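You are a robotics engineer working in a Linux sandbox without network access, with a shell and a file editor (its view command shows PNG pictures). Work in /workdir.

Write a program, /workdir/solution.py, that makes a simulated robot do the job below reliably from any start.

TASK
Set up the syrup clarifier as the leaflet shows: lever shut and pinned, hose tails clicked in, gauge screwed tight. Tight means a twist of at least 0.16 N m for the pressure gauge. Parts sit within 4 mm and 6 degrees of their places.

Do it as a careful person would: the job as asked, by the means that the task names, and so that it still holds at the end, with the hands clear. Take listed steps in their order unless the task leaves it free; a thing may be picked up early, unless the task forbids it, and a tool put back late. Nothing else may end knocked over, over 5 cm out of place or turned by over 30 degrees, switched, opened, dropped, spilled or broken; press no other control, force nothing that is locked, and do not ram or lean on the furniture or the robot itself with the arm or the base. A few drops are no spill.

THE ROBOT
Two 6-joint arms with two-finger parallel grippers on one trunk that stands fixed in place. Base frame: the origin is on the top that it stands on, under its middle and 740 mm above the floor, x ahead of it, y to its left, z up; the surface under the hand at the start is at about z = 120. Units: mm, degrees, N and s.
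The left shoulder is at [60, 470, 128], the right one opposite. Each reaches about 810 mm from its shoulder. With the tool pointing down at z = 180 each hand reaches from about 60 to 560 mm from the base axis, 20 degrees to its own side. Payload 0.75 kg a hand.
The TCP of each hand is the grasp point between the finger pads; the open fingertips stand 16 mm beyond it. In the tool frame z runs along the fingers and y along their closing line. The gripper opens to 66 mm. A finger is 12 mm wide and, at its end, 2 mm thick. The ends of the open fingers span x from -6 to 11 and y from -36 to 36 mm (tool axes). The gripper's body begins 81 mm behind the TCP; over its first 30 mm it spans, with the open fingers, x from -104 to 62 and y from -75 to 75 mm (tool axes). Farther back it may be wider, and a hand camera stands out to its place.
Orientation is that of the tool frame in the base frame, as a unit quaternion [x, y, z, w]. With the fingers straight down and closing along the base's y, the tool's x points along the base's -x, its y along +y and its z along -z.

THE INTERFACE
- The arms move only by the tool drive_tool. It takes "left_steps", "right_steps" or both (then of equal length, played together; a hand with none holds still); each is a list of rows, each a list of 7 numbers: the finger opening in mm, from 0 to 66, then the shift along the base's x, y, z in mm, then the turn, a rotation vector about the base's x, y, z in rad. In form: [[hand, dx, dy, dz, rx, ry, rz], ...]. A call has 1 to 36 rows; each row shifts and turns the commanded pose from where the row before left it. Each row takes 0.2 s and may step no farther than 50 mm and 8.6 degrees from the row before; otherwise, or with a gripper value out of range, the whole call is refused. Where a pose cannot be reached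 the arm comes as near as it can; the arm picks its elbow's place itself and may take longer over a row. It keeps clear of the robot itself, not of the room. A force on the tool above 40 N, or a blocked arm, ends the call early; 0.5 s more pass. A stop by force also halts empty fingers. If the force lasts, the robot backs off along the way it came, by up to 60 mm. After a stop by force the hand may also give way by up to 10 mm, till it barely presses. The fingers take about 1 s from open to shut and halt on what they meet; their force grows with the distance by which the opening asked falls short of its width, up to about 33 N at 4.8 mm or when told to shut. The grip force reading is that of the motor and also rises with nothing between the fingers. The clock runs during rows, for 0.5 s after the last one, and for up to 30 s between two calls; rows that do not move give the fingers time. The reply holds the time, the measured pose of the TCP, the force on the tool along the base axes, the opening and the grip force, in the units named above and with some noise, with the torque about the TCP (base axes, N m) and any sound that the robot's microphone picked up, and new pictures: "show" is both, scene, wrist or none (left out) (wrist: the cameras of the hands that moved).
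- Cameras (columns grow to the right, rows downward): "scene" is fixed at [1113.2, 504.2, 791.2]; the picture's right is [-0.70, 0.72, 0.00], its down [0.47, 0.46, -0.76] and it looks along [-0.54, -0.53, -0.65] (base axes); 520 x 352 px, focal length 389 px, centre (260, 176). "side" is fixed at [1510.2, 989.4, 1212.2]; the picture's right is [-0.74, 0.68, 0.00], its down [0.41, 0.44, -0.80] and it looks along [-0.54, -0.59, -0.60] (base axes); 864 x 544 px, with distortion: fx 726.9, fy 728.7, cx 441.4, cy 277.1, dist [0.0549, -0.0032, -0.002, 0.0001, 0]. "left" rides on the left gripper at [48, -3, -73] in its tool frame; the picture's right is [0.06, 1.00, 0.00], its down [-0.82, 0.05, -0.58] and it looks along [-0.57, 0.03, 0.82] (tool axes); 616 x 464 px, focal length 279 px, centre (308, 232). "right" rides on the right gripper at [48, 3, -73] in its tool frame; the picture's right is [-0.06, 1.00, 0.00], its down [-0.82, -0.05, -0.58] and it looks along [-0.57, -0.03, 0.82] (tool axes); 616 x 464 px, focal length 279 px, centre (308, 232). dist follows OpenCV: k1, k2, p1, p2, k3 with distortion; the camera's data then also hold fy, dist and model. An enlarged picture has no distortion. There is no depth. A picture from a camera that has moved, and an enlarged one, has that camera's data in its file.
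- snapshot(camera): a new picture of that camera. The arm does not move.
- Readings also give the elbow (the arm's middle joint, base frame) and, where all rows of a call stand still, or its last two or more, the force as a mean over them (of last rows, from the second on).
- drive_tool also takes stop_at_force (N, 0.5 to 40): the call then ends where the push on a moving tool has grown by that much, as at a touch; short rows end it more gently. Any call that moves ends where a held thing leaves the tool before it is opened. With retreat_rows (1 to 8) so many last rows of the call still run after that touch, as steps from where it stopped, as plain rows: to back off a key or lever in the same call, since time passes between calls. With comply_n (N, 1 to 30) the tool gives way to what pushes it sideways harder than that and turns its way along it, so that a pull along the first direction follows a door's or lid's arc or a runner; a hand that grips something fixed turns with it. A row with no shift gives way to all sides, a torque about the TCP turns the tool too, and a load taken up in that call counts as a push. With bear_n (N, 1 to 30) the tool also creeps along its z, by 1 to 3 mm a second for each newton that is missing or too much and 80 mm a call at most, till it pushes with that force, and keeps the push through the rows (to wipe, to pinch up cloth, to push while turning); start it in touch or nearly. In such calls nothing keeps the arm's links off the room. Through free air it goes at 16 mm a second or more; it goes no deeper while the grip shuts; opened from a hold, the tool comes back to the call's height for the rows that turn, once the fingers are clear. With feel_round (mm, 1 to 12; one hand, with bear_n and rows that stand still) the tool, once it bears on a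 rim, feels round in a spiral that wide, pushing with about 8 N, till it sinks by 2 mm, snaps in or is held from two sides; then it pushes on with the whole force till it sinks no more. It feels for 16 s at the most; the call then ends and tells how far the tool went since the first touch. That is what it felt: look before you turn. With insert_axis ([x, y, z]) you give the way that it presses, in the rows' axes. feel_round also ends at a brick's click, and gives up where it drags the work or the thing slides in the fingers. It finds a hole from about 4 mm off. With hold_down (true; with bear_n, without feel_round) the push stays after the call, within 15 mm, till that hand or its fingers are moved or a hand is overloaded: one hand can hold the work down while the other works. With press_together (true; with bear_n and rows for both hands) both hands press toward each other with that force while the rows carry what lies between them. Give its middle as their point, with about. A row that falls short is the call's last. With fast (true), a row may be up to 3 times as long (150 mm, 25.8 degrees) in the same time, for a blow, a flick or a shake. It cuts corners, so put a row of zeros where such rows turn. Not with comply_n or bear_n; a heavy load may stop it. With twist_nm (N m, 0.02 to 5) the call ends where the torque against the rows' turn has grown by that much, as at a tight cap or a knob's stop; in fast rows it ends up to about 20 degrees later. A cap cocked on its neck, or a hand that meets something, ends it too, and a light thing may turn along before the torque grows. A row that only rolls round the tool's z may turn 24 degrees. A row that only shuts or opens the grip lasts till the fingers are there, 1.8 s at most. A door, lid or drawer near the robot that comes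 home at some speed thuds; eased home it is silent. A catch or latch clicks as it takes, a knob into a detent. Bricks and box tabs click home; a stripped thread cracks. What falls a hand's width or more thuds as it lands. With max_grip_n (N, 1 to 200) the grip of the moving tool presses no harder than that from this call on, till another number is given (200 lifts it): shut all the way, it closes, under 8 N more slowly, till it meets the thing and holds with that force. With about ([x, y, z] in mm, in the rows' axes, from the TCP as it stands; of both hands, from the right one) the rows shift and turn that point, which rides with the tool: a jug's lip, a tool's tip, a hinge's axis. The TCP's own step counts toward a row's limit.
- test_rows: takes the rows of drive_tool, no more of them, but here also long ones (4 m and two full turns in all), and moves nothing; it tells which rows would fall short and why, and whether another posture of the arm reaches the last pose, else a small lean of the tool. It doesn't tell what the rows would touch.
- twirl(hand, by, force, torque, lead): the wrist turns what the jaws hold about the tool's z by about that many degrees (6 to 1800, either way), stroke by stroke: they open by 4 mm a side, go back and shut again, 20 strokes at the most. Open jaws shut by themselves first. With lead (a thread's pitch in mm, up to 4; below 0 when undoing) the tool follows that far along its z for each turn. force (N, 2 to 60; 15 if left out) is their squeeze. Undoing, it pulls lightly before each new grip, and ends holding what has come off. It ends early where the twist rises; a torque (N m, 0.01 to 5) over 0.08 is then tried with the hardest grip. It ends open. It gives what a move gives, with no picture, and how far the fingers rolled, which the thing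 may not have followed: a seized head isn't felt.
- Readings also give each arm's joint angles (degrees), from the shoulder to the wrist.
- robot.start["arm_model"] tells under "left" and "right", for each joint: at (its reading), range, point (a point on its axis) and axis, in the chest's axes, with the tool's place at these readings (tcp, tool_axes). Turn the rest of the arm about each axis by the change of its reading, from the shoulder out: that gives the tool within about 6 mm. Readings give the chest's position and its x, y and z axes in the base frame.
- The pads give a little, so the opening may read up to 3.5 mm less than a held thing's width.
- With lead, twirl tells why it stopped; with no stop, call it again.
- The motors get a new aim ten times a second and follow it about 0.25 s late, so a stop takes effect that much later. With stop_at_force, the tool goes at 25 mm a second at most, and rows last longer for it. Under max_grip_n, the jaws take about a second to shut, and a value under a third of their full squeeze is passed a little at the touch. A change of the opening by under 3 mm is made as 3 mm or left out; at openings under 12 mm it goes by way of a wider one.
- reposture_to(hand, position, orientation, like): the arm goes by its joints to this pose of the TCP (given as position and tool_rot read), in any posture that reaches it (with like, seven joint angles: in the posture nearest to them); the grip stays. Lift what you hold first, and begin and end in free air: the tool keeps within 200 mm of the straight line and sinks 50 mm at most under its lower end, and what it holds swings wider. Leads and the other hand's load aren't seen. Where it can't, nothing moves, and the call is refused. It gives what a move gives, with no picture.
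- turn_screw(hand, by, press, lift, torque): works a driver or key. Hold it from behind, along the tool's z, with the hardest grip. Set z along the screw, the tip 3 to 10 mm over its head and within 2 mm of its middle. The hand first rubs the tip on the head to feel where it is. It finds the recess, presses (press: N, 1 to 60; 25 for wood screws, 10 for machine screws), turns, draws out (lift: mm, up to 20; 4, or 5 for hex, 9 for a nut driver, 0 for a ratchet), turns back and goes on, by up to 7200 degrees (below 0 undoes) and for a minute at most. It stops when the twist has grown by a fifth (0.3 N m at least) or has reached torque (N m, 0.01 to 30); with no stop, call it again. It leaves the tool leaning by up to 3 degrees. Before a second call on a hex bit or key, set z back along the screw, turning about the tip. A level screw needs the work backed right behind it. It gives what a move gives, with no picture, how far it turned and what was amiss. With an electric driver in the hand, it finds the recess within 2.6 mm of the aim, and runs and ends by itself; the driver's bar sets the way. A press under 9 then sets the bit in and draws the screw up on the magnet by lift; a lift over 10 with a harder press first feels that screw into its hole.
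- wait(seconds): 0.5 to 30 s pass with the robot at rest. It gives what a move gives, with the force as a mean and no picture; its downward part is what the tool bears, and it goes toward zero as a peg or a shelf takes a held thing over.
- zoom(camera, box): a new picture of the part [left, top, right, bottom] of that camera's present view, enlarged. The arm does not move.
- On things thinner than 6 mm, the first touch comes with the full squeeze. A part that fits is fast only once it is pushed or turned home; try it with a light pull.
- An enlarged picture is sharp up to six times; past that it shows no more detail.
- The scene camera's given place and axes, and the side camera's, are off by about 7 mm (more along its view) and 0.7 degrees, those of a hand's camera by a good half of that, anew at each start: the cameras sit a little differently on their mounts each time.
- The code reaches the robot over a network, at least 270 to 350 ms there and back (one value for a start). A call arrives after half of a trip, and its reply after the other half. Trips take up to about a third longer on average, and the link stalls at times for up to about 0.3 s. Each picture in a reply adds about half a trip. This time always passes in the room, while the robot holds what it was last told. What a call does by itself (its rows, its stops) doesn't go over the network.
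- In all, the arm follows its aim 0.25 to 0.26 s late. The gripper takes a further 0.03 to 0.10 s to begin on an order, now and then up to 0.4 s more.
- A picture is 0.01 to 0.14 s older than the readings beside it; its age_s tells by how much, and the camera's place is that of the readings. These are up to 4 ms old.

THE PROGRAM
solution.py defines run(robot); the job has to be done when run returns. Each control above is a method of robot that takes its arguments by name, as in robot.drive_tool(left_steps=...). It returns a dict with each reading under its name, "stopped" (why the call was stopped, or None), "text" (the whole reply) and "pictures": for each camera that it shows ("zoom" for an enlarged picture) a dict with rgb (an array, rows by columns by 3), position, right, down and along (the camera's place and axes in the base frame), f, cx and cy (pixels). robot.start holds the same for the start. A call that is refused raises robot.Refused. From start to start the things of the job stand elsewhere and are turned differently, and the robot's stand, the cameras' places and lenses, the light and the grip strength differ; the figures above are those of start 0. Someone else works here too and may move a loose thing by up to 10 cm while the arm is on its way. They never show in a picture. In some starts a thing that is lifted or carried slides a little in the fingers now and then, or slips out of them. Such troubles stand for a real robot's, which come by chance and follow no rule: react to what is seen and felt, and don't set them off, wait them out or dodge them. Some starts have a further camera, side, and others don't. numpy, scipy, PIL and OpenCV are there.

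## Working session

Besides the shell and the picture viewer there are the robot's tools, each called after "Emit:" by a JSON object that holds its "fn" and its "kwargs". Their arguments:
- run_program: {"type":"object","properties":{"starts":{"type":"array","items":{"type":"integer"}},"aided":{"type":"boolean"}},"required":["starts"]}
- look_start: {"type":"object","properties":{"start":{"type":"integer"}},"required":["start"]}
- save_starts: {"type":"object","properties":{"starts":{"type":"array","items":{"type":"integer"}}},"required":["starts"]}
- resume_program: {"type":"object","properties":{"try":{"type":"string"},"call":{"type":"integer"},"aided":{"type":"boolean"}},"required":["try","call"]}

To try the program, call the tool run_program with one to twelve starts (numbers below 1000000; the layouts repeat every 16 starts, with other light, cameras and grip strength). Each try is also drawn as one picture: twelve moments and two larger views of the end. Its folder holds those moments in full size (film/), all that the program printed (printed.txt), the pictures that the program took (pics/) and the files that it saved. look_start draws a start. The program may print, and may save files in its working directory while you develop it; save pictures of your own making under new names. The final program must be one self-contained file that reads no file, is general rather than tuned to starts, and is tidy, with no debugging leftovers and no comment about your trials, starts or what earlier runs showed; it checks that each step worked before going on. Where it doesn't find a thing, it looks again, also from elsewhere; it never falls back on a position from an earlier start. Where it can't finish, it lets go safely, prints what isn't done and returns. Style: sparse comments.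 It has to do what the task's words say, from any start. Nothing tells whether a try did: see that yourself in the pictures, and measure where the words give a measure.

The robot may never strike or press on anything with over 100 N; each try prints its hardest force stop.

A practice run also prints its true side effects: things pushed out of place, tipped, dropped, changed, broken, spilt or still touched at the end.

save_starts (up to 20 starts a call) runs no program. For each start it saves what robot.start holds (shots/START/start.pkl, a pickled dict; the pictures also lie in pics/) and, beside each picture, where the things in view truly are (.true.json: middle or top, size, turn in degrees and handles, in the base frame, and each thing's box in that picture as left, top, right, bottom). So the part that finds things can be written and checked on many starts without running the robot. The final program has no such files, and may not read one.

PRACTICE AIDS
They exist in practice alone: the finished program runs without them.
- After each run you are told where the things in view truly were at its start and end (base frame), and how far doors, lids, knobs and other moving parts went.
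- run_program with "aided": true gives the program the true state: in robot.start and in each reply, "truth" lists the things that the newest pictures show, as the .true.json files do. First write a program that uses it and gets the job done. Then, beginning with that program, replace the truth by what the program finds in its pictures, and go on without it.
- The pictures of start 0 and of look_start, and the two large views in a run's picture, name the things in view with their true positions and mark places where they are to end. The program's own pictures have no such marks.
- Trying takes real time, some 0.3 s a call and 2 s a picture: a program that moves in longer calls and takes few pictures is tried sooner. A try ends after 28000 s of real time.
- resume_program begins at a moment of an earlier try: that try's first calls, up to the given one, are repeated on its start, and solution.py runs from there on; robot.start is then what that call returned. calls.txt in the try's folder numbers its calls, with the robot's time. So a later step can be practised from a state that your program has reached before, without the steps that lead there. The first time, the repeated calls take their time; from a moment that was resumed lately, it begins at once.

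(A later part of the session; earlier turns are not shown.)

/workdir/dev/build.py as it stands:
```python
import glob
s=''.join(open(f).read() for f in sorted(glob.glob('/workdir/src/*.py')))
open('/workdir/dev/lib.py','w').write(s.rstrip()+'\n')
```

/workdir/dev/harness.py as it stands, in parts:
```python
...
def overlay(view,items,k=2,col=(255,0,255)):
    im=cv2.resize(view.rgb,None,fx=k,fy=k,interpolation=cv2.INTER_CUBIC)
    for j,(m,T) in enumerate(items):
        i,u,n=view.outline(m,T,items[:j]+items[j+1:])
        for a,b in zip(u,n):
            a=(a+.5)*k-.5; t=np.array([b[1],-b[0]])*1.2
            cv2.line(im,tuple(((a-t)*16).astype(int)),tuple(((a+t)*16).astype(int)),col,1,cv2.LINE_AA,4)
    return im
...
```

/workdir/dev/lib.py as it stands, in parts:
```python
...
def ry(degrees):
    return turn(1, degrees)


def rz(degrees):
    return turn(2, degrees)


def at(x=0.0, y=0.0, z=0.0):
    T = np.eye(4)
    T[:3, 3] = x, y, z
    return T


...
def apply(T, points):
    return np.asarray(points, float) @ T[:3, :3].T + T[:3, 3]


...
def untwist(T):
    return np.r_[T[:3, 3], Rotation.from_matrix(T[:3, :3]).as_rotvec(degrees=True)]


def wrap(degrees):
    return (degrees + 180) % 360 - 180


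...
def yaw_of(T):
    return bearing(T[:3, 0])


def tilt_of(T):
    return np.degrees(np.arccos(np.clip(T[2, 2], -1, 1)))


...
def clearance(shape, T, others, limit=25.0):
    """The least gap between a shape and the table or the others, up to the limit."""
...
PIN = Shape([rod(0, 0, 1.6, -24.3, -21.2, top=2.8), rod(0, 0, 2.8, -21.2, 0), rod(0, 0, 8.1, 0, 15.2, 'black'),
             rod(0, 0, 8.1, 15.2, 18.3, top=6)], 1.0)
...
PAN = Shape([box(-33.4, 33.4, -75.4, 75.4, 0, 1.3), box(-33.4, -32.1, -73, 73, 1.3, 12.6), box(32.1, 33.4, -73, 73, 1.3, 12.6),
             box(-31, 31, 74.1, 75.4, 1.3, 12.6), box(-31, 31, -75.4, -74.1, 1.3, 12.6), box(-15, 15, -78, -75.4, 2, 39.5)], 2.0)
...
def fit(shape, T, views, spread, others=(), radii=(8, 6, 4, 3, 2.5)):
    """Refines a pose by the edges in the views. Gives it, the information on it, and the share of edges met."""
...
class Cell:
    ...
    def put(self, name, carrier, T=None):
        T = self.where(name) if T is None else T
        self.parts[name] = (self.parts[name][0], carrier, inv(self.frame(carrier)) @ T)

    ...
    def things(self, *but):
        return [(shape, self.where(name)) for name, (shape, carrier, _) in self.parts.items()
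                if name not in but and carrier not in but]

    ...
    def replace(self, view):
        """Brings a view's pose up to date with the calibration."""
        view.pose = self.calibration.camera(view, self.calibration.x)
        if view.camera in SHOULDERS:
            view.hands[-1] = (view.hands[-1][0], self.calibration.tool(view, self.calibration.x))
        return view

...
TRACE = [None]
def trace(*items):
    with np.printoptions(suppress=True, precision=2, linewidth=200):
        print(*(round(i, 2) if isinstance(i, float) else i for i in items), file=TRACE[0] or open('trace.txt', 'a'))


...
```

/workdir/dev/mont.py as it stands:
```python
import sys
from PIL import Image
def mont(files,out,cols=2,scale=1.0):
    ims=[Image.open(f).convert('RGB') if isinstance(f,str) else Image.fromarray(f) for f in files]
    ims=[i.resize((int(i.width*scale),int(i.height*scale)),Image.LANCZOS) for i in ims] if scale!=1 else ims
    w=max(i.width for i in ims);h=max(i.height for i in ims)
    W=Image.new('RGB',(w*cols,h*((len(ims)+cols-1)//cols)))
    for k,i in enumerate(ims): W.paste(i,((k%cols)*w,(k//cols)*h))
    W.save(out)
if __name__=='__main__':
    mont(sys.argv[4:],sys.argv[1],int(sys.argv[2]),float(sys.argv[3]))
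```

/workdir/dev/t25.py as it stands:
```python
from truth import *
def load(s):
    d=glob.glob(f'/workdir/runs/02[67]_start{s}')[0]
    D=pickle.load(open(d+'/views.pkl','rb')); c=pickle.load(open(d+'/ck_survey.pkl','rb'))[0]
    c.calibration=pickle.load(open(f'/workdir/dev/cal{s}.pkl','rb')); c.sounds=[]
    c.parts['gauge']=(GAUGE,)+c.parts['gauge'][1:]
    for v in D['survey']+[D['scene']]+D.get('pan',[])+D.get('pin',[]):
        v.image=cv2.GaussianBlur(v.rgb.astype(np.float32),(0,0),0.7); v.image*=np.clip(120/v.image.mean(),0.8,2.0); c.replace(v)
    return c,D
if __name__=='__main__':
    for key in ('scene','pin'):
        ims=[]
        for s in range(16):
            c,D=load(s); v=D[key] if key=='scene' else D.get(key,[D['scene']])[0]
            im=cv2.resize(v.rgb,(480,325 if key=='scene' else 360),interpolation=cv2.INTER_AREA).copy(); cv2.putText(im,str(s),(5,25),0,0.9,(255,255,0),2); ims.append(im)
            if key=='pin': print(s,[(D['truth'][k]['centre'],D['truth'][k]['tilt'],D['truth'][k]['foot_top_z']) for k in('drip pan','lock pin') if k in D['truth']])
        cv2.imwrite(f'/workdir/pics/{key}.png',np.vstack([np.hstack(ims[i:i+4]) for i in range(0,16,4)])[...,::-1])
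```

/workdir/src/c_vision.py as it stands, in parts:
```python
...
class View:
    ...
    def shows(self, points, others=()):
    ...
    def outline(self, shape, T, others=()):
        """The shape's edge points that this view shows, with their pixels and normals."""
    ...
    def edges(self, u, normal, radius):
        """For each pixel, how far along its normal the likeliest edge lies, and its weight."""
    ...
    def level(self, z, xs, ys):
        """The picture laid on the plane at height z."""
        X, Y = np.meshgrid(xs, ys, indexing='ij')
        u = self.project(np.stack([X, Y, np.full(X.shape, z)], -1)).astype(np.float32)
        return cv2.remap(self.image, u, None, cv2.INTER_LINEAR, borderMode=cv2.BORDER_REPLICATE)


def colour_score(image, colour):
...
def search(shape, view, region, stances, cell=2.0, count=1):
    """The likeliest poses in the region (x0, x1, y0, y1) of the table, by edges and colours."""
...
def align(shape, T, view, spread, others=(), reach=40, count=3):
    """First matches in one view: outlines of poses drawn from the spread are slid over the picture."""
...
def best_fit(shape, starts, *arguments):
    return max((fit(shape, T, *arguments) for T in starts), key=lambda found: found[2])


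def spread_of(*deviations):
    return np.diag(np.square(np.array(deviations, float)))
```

View /workdir/pics/scene.png

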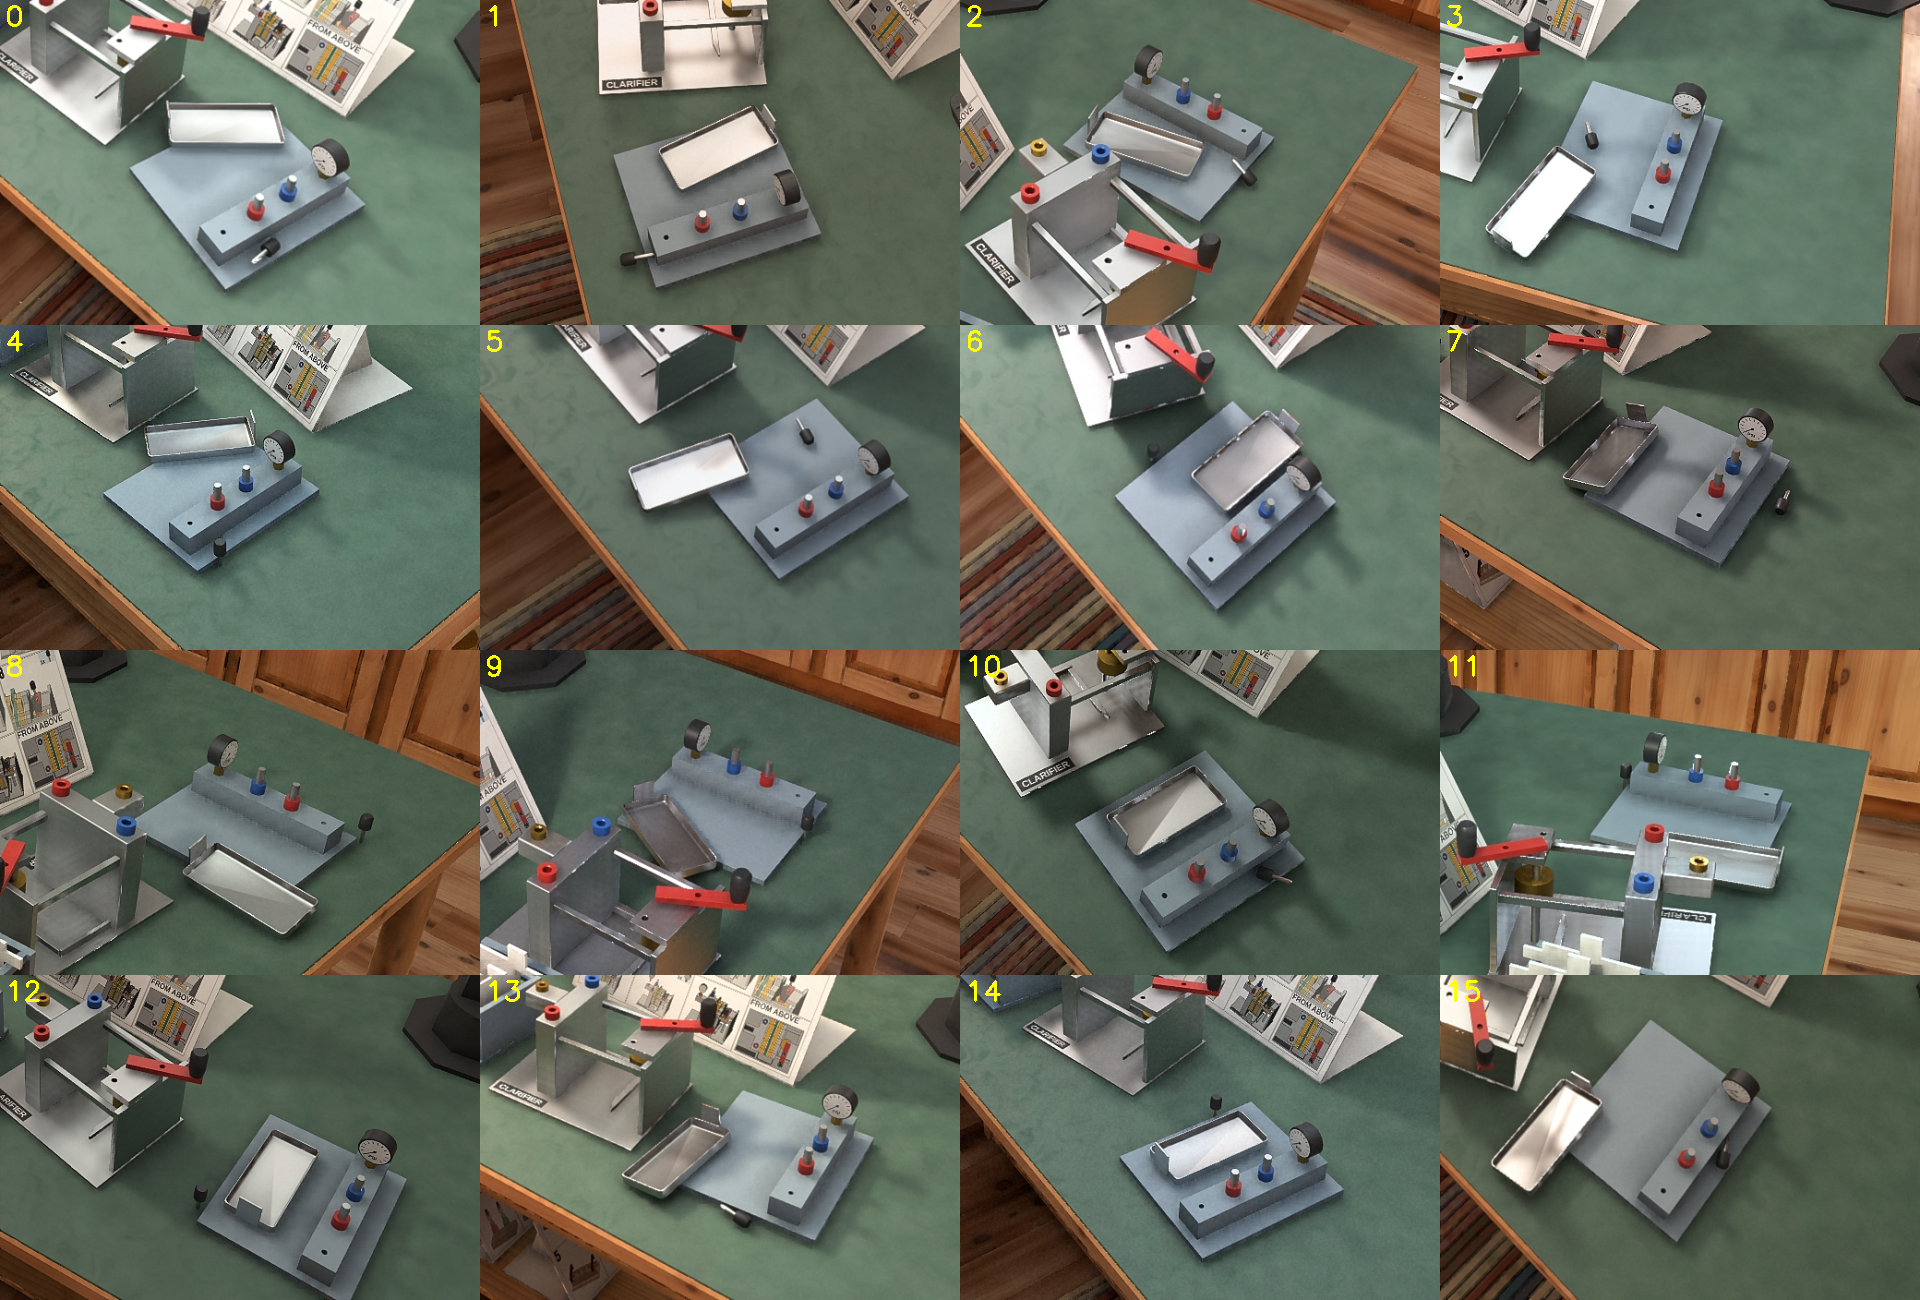

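View /workdir/pics/pin.png

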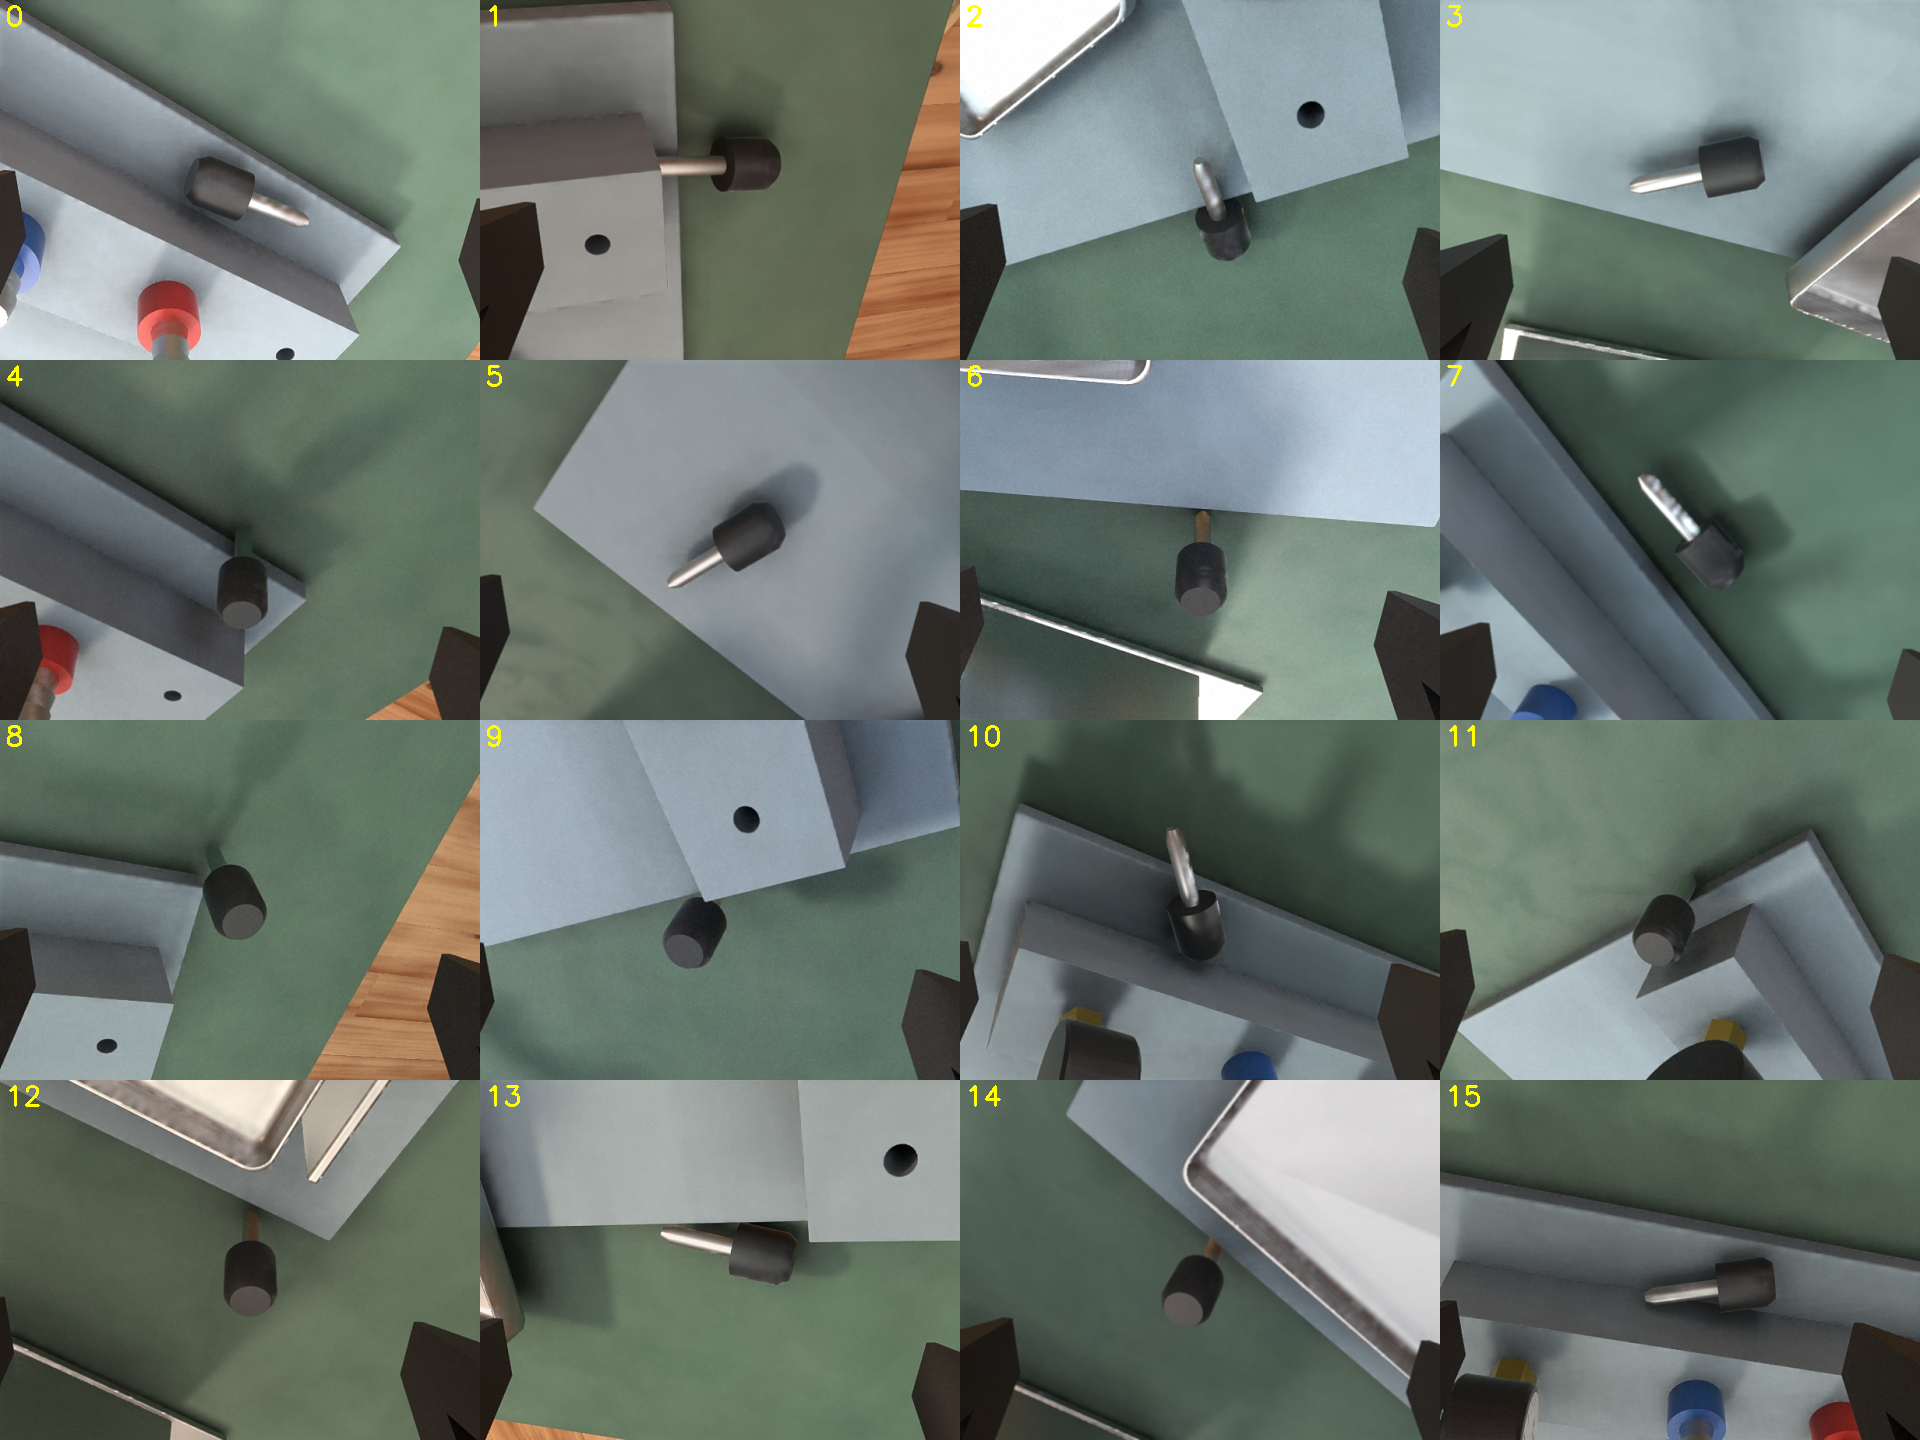

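```bash
cd /workdir; cat > dev/t26.py <<'E'
from t25 import *
# pan model check with close-ups
ims=[]
for s in (0,5,10,12,14,15):
    c,D=load(s); t=D['truth']['drip pan']
    T=at(*t['centre'])@rz(t['yaw'])@at(0,1.3,-20)
    sp=spread_of(6,6,4,6,10,4); V=D['pan']
    U,_,sh=best_fit(PAN,[X for v in V for X in align(PAN,T,v,sp,c.things())],V,sp,c.things())
    U,_,sh=fit(PAN,U,V,sp,c.things())
    print(s,sh,untwist(inv(T)@U))
    ims.append(np.hstack([overlay(v,[(PAN,U)],1.5) for v in V]))
cv2.imwrite('/workdir/pics/m.png',np.vstack([ims[2],ims[3]])[...,::-1])
E
cd dev; python3 t26.py
```

```text
0 0.7645569620253164 [-1.02 -4.75  1.16  0.33  1.   -0.34]
5 0.5942895086321381 [-5.71 -0.58 -1.32  5.97  1.33 -0.27]
10 0.7323651452282157 [-0.28  4.43  0.99 -0.23  2.03  0.15]
12 0.6831187410586552 [ 2.28 -0.73  0.18 -0.31  0.75  0.18]
14 0.6831683168316832 [-3.78 -2.56  0.41  0.63  1.2  -0.66]
15 0.6462628865979382 [ 2.71  9.93  1.68 -0.66 17.43 -1.26]
```

View /workdir/pics/m.png

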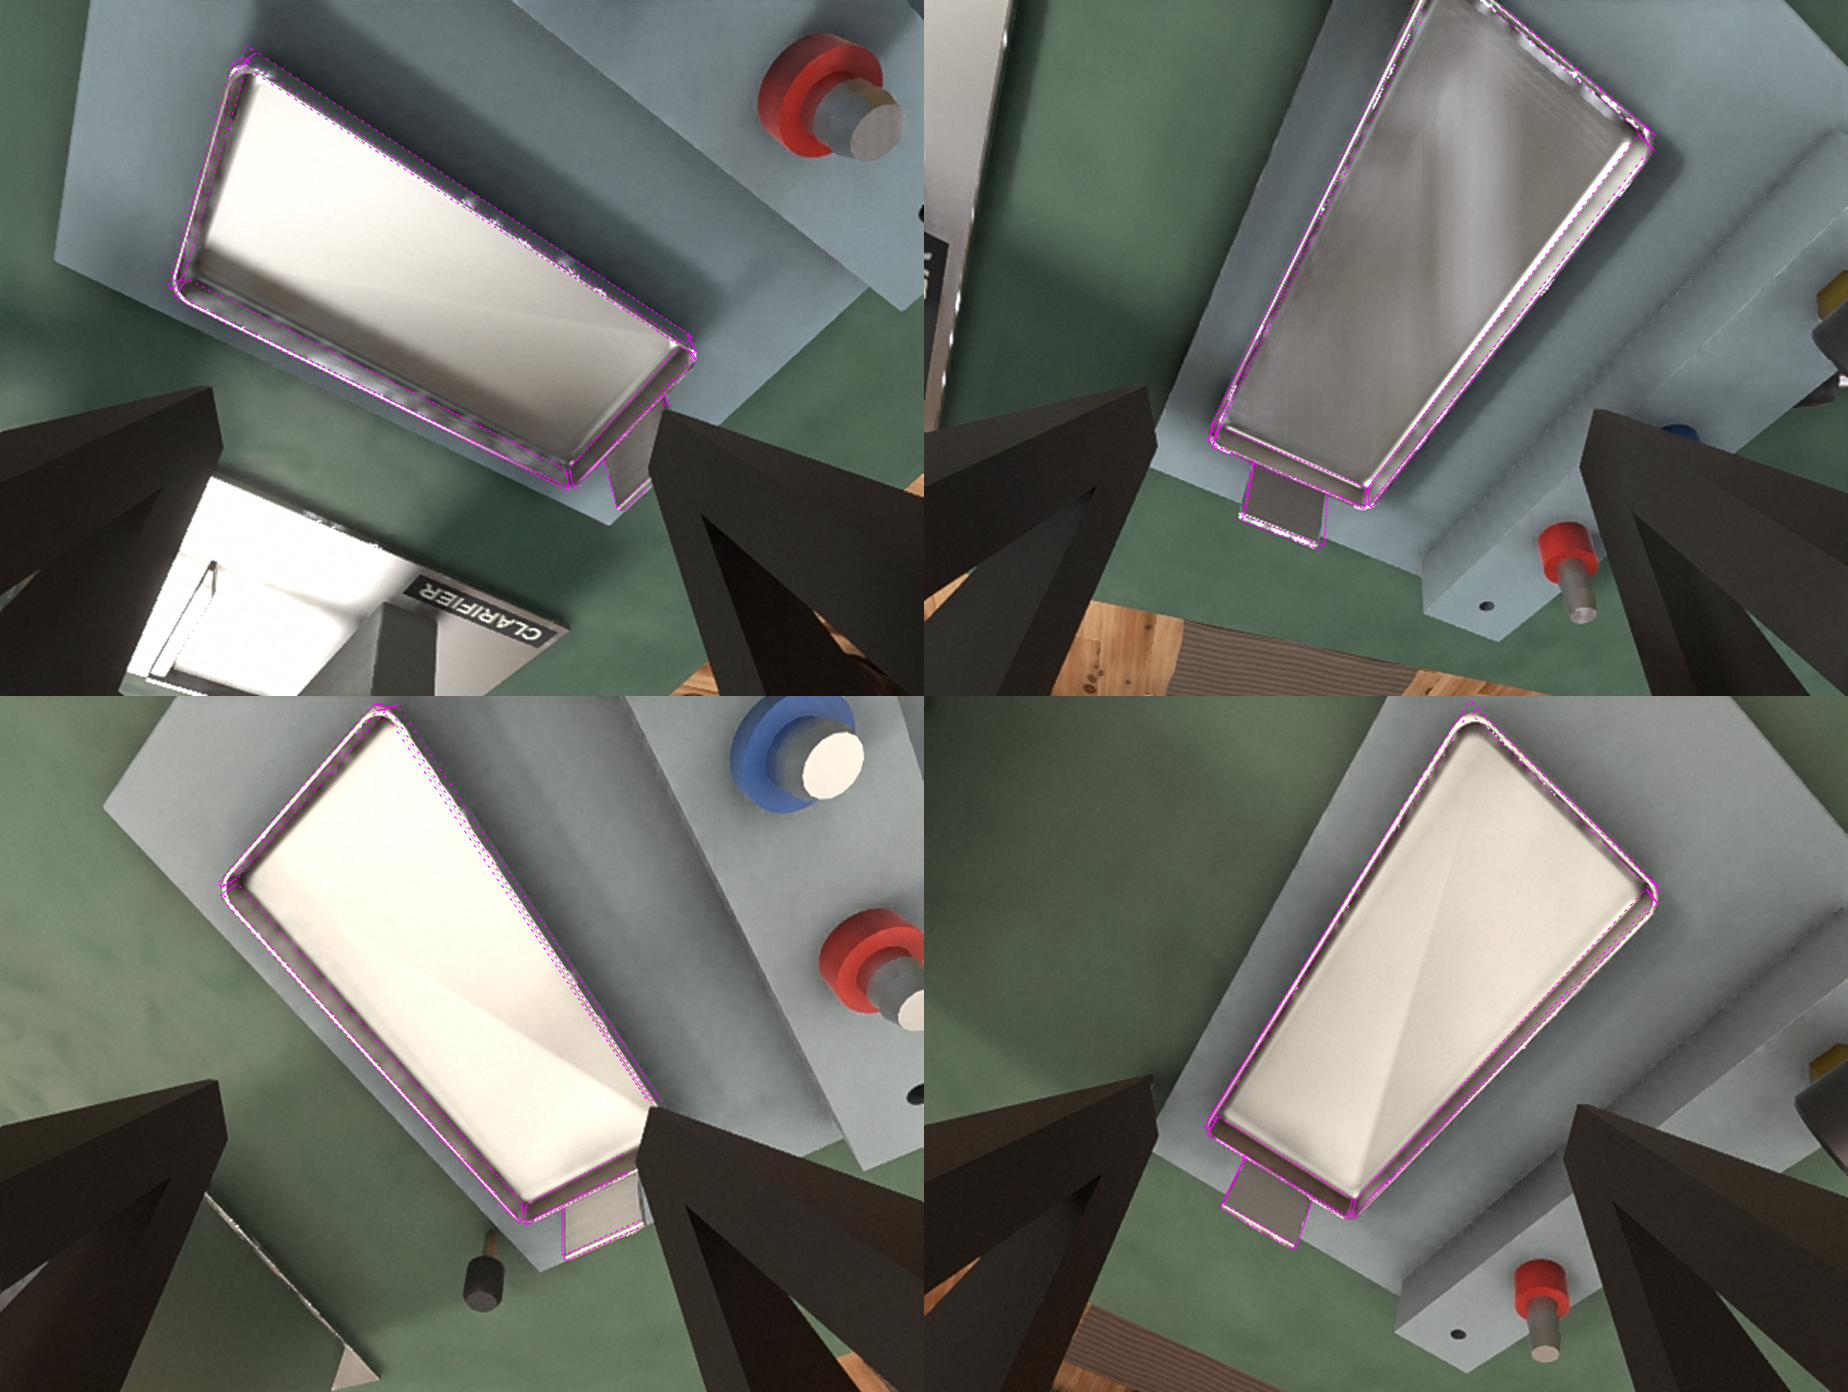

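```bash
cd /workdir; cat > src/f_loose.py <<'E'
# ---------------------------------------------------------------- finding loose parts

LOOSE_REGION = (330, 740, -140, 560)


def blobs(views, colour, region, heights, others, size, cell):
    """Places where all views that should show it have a patch of the colour and about this size, best first."""
    xs, ys = np.arange(*region[:2], cell), np.arange(*region[2:], cell)
    disc = lambda mm: cv2.getStructuringElement(cv2.MORPH_ELLIPSE, (2 * int(mm / cell / 2) + 1,) * 2)
    scores = []
    for z in heights:
        total, count = 0, 0
        grid = np.stack([*np.meshgrid(xs[::2], ys[::2], indexing='ij'), np.full((len(xs[::2]), len(ys[::2])), z)], -1)
        for view in views:
            image = view.level(z, xs, ys)
            if colour == 'black':
                patch = np.minimum(cv2.morphologyEx(np.log(image[..., 1] + 10), cv2.MORPH_BLACKHAT, disc(2 * size)), 0.7) / 0.7
                patch *= np.clip((150 - image.max(-1)) / 60, 0, 1)
            else:
                patch = colour_score(image, colour)
            patch = cv2.GaussianBlur(cv2.morphologyEx(patch, cv2.MORPH_OPEN, disc(0.6 * size)), (0, 0), 0.25 * size / cell)
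            shown = view.shows(grid.reshape(-1, 3), others).reshape(grid.shape[:2]).astype(np.float32)
            shown = cv2.resize(shown, None, fx=2, fy=2)[:len(xs), :len(ys)]
            total, count = total + shown * np.sqrt(patch), count + shown
        scores.append(total / np.maximum(count + 0.3, 2.3))
    scores, found = np.array(scores), []
    while len(found) < 3 and scores.max() > 0.3:
        k, i, j = np.unravel_index(scores.argmax(), scores.shape)
        found.append((scores.max(), np.array([xs[i], ys[j], heights[k]])))
        scores[:, np.hypot(xs[:, None] - xs[i], ys - ys[j]) < 1.5 * size] = 0
    return found


def likeness(shape, T, views, others, radius):
    weights = np.concatenate([[0] * 8] + [view.edges(u, normal, radius)[1] for view in views
                                          for _, u, normal in [view.outline(shape, T, others)] if len(u)])
    return weights.mean()


def head_of(shape):
    """The colour, middle and size of a small part's coloured body."""
    piece = [p for p in shape.pieces if p.colour][-1]
    corners = np.r_[piece.low, piece.high]
    return piece.colour, corners.mean(0), np.ptp(corners, axis=0).max()


def guess_small(cell, name, views):
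    shape = cell.parts[name][0]
    colour, middle, size = head_of(shape)
    found = blobs(views, colour, LOOSE_REGION, (9, 20, 33, 48), cell.things(name), size, 2.0)
    trace('blobs', name, *found)
    return [at(*point - middle) for _, point in found]


def resolve_small(cell, name, T, views):
    shape, others = cell.parts[name][0], cell.things(name)
    colour, middle, size = head_of(shape)
    x, y, z = apply(T, middle)
    found = blobs(views, colour, (x - 30, x + 30, y - 30, y + 30), np.arange(max(4, z - 24), z + 25, 3), others, size, 1.0)
    if not found:
        return T, 0.0
    turns = [rz(yaw) for yaw in range(0, 180, 30)] + [rz(yaw) @ ry(tilt) for yaw in range(0, 360, 8) for tilt in (72, 90, 108)]
    poses = [at(*found[0][1]) @ U @ at(*-middle) for U in turns]
    poses = sorted((U for U in poses if clearance(shape, U, others, 0) > -7), key=lambda U: -likeness(shape, U, views, others, 8))
    fits = [fit(shape, U, views, spread_of(3, 3, 3, 8, 8, 8), others, (12, 10, 8, 5, 3, 2.5)) for U in poses[:8]]
    U, _, share = max(fits, key=lambda f: f[2], default=(T, None, 0.0))
    return U, share


def guess_pan(cell, name, views):
    others, spread = cell.things(name), spread_of(4, 4, 4, 5, 10, 4)
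    stances = [rz(yaw) @ U for yaw in range(0, 360, 7) for U in (at(), at(z=11), at(z=9) @ ry(14), at(z=9) @ ry(-14))]
    starts = [T for view in views for _, T in search(PAN, view, LOOSE_REGION, stances, 3.0, 4) if clearance(PAN, T, others, 0) > -9]
    fits = sorted((fit(PAN, T, views, spread, others) for T in starts), key=lambda f: -f[2])
    trace('pan guesses', *(np.r_[share, untwist(T)] for T, _, share in fits[:3]))
    return [T for T, _, share in fits[:2] if share > 0.3]


def resolve_pan(cell, name, T, views):
    others, spread = cell.things(name), spread_of(4, 4, 4, 5, 10, 4)
    T, _, _ = best_fit(PAN, [T] + [U for view in views for U in align(PAN, T, view, spread, others)], views, spread, others)
    T, _, share = best_fit(PAN, [T, T @ rz(180)], views, spread, others)
    return T, share


E
python3 dev/build.py
cat > dev/t27.py <<'E'
from t25 import *
import io
ims=[]
for s in map(int,sys.argv[2:]):
    c,D=load(s); buf=io.StringIO(); lib.TRACE[0]=buf
    c.parts['pan']=(PAN,None,at(z=-500)); c.parts['pin']=(PIN,None,at(z=-500))
    wide=[D['scene']]+[v for v in D['survey'] if v.camera=='left'][:2]
    t0=time.time()
    if sys.argv[1]=='pan':
        G=guess_pan(c,'pan',wide); T,sh=resolve_pan(c,'pan',G[0],D['pan']); t=D['truth']['drip pan']
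        print(s,round(sh,2),apply(T,(0,-1.3,20))-t['centre'],round(wrap(yaw_of(T)-t['yaw'])),round(tilt_of(T)),t['tilt'],round(time.time()-t0),buf.getvalue()[:150].strip(),flush=True)
        pickle.dump(T,open(f'/workdir/dev/pan{s}.pkl','wb'))
    else:
        c.put('pan',None,pickle.load(open(f'/workdir/dev/pan{s}.pkl','rb')))
        G=guess_small(c,'pin',wide); T,sh=resolve_small(c,'pin',G[0],D['pin']); t=D['truth']['lock pin']
        print(s,round(sh,2),apply(T,(0,0,-3))-t['centre'],round(tilt_of(T)),t['tilt'],round(time.time()-t0),buf.getvalue().replace('array','').replace('np.float32','').replace(' ','').strip(),flush=True)
        pickle.dump(T,open(f'/workdir/dev/pin{s}.pkl','wb'))
        cv2.imwrite(f'/workdir/pics/pin{s:02d}.png',overlay(D['pin'][1],[(PIN,T)],1)[100:364,140:476,::-1])
E
cd dev; export OMP_NUM_THREADS=1 OPENBLAS_NUM_THREADS=1; (python3 t27.py pan 0 1 2 3 4 5 6 7 > /tmp/a.txt 2>&1 & python3 t27.py pan 8 9 10 11 12 13 14 15 > /tmp/b.txt 2>&1; wait); cat /tmp/a.txt /tmp/b.txt; (python3 t27.py pin 0 1 2 3 4 5 6 7 > /tmp/a.txt 2>&1 & python3 t27.py pin 8 9 10 11 12 13 14 15 > /tmp/b.txt 2>&1; wait); cat /tmp/a.txt /tmp/b.txt
```

```text
0 0.76 [ 2.89 -3.98  1.14] 0 1 0 5 pan guesses [  0.76 502.75 216.32  10.37  -0.75  -0.46  43.85] [  0.62 497.74 216.36   5.63   2.11   1.17  41.79] [   0.56  497.1   215.26    6.48  -2
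1 0.65 [  81.73 -202.72  -13.6 ] 67 5 0 4 pan guesses [  0.85 620.3   40.8   -0.4    0.41   0.65 -11.67] [  0.81 620.28  40.33  -0.65   3.51   0.32 167.75] [  0.7  535.04 242.5    1.24   0.57
2 0.0 [ 137.93 -388.37    3.51] 118 2 0 4 pan guesses [   0.62  596.8  -137.69   14.48   -1.6    -1.45   36.58] [  0.49 629.8  -62.01  11.28   0.06   1.85  28.47] [  0.48 475.07 246.42   3.82
3 0.63 [1.97 4.11 0.81] 0 7 8 5 pan guesses [  0.58 642.68 113.2    8.97   0.12  -0.6   71.29] [  0.57 537.27 -12.28  -3.54  -3.14  -0.21  85.71] [  0.53 646.48 108.65   0.33   1.07
4 0.57 [8.56 1.24 1.45] 0 2 0 5 pan guesses [  0.71 515.08 162.41  11.43  -1.24  -0.46  58.61] [  0.67 515.51 161.62  11.27  -0.32   0.35  56.6 ] [  0.61 506.45 152.33   0.64  -1.76
5 0.6 [ 0.89 -5.82 -1.57] 0 6 7 5 pan guesses [  0.65 556.37 222.81   7.46   0.51   2.24  73.65] [  0.63 553.66 223.84   9.1   -0.17   3.82  72.52] [  0.48 562.36 218.96   1.86  -1.88
6 0.0 [ -95.72 -305.6    -2.23] 76 13 0 3 pan guesses [  0.91 351.05 -27.32   9.22  -1.46  13.   -12.99] [  0.84 353.5  -15.77   0.47   0.94   0.75 -15.91] [  0.67 455.19 272.46  11.06  -3.45
7 0.58 [-1.97  2.82  0.79] 1 17 17 5 pan guesses [  0.67 538.42 163.89  10.    12.29  12.56 -86.41] [  0.67 538.42 163.89  10.    12.29  12.56 -86.41] [  0.67 538.3  163.93   9.98  12.29
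8 0.74 [-3.87  4.67  0.11] 0 14 15 5 pan guesses [  0.74 635.97 148.52  10.33  11.93  12.16 -92.52] [  0.74 636.15 148.35  10.59  11.92  11.7  -92.72] [  0.7  635.7  148.48  10.41  11.94
9 0.56 [ 171.18 -265.44  -13.9 ] 148 14 0 4 pan guesses [  0.75 667.26 -70.48   0.08  -1.59   3.69  25.4 ] [   0.54  497.7   204.17    1.27    1.82    0.33 -123.81] [   0.53  505.49  188.01    0
10 0.57 [-2.34 -1.06 -8.39] 2 5 0 5 pan guesses [  0.7  542.57 208.86   6.66  -4.17   0.48  79.41] [  0.7  610.73 -24.08  -2.32  -1.51  -4.93 -12.55] [  0.68 539.88 211.66  10.64  -0.36
11 0.6 [  -3.69 -181.67  -11.93] -84 4 14 4 pan guesses [  0.82 604.15 -14.04   0.43   0.05  -0.6    6.69] [  0.77 606.89 172.18  10.13   9.46 -10.77  90.07] [  0.7  607.37 173.79  10.27  13.
12 0.68 [0.76 2.51 0.18] 0 1 0 5 pan guesses [  0.68 513.63 303.26  12.08  -2.46   2.74  86.61] [  0.64 506.45 303.39   2.84   0.99  -0.84  86.97] [  0.58 515.06 306.92   7.98   5.86
13 0.76 [-4.93  1.8   0.32] 0 11 11 5 pan guesses [  0.76 601.73 242.4   10.97   8.5    9.19 -93.48] [  0.75 601.41 242.41  10.87   8.63   9.04 -93.49] [  0.67 601.53 242.58  10.89   9.02
14 0.68 [ 1.78 -3.71 -0.71] -1 1 0 6 pan guesses [  0.62 505.38 246.07  10.61   0.57  -0.47 -94.27] [  0.6  507.2  249.62   6.83   6.88  -8.78  85.5 ] [  0.51 501.27 242.77   5.51   0.89
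15 0.7 [ 9.   -8.36  0.27] -1 17 19 6 pan guesses [  0.62 656.02 148.95  10.19  11.86  13.01 -84.89] [  0.6  656.31 149.09  11.09  11.96  14.44 -85.46] [  0.59 657.4  149.94  10.63  15.45
0 0.18 [-16.21 -18.16  21.35] 112 90 3 blobspin((0.7422462),([640.,342.,20.]))((0.6931741),([608.,360.,20.]))((0.6703752),([502.,132.,9.]))
1 0.17 [-9.5  10.18 13.6 ] 114 102 3 blobspin((0.44630268),([686.,390.,48.]))((0.44470394),([478.,374.,33.]))((0.4101951),([514.,378.,33.]))
2 0.5 [12.57 -1.94 -4.8 ] 110 111 3 blobspin((0.6404969),([606.,284.,20.]))((0.5989532),([720.,86.,9.]))((0.5732835),([412.,338.,48.]))
3 0.25 [ 2.81  7.54 -5.26] 73 90 4 blobspin((0.79778147),([540.,152.,20.]))((0.68256813),([662.,146.,9.]))((0.6723087),([738.,72.,48.]))
4 0.19 [19.27 -1.14  0.99] 67 0 4 blobspin((0.8166058),([644.,348.,20.]))((0.76480275),([554.,80.,9.]))((0.7008177),([524.,80.,9.]))
5 0.0 [ 348.  -161.   -20.6] 0 90 2 blobspin((0.85626966),([734.,108.,9.]))((0.7831838),([738.,0.,9.]))((0.76912373),([392.,280.,20.]))
6 0.0 [-49.  122.  -11.6] 0 0 2 blobspin((0.7643719),([496.,312.,20.]))((0.73084754),([546.,184.,33.]))((0.702869),([432.,312.,20.]))
7 0.0 [ -12.  -221.    -9.6] 0 90 2 blobspin((0.82310426),([456.,156.,9.]))((0.79922366),([472.,368.,9.]))((0.6968107),([446.,366.,9.]))
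8 0.0 [  66.  -232.    16.4] 0 0 2 blobspin((0.8358853),([738.,116.,48.]))((0.82705057),([666.,354.,33.]))((0.7467173),([666.,184.,20.]))
9 0.24 [ 1.78 -6.21 -3.76] 0 0 4 blobspin((0.7251508),([652.,302.,33.]))((0.6154631),([578.,154.,9.]))((0.5903869),([590.,124.,33.]))
10 0.27 [-26.38  14.46  15.68] 109 90 3 blobspin((0.7623527),([520.,354.,20.]))((0.57167554),([418.,88.,9.]))((0.57020265),([590.,242.,20.]))
11 0.18 [  1.74 -13.18   0.1 ] 71 0 3 blobspin((0.5903028),([450.,334.,33.]))((0.50615835),([476.,344.,48.]))((0.4972917),([526.,178.,9.]))
12 0.23 [0.22 6.23 3.29] 104 0 4 blobspin((0.83185256),([598.,240.,33.]))((0.6232744),([638.,128.,9.]))((0.5812274),([448.,412.,48.]))
13 0.37 [-16.72  15.26  -3.  ] 70 90 4 blobspin((0.74258745),([644.,364.,9.]))((0.70585626),([650.,270.,9.]))((0.5629574),([600.,448.,9.]))
14 0.0 [ 289.  -109.   -22.6] 0 0 2 blobspin((0.8451921),([738.,90.,9.]))((0.81932163),([450.,194.,20.]))((0.7638232),([738.,118.,9.]))
15 0.0 [ 164.  -135.    -9.6] 0 90 2 blobspin((0.7760617),([666.,188.,20.]))((0.7745011),([524.,324.,20.]))((0.62647843),([690.,178.,9.]))
```

```bash
cd /workdir; python3 dev/mont.py pics/m.png 6 0.9 pics/pin0[0-4].png pics/pin09.png pics/pin1[0-3].png
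```

```text
(no output)
```

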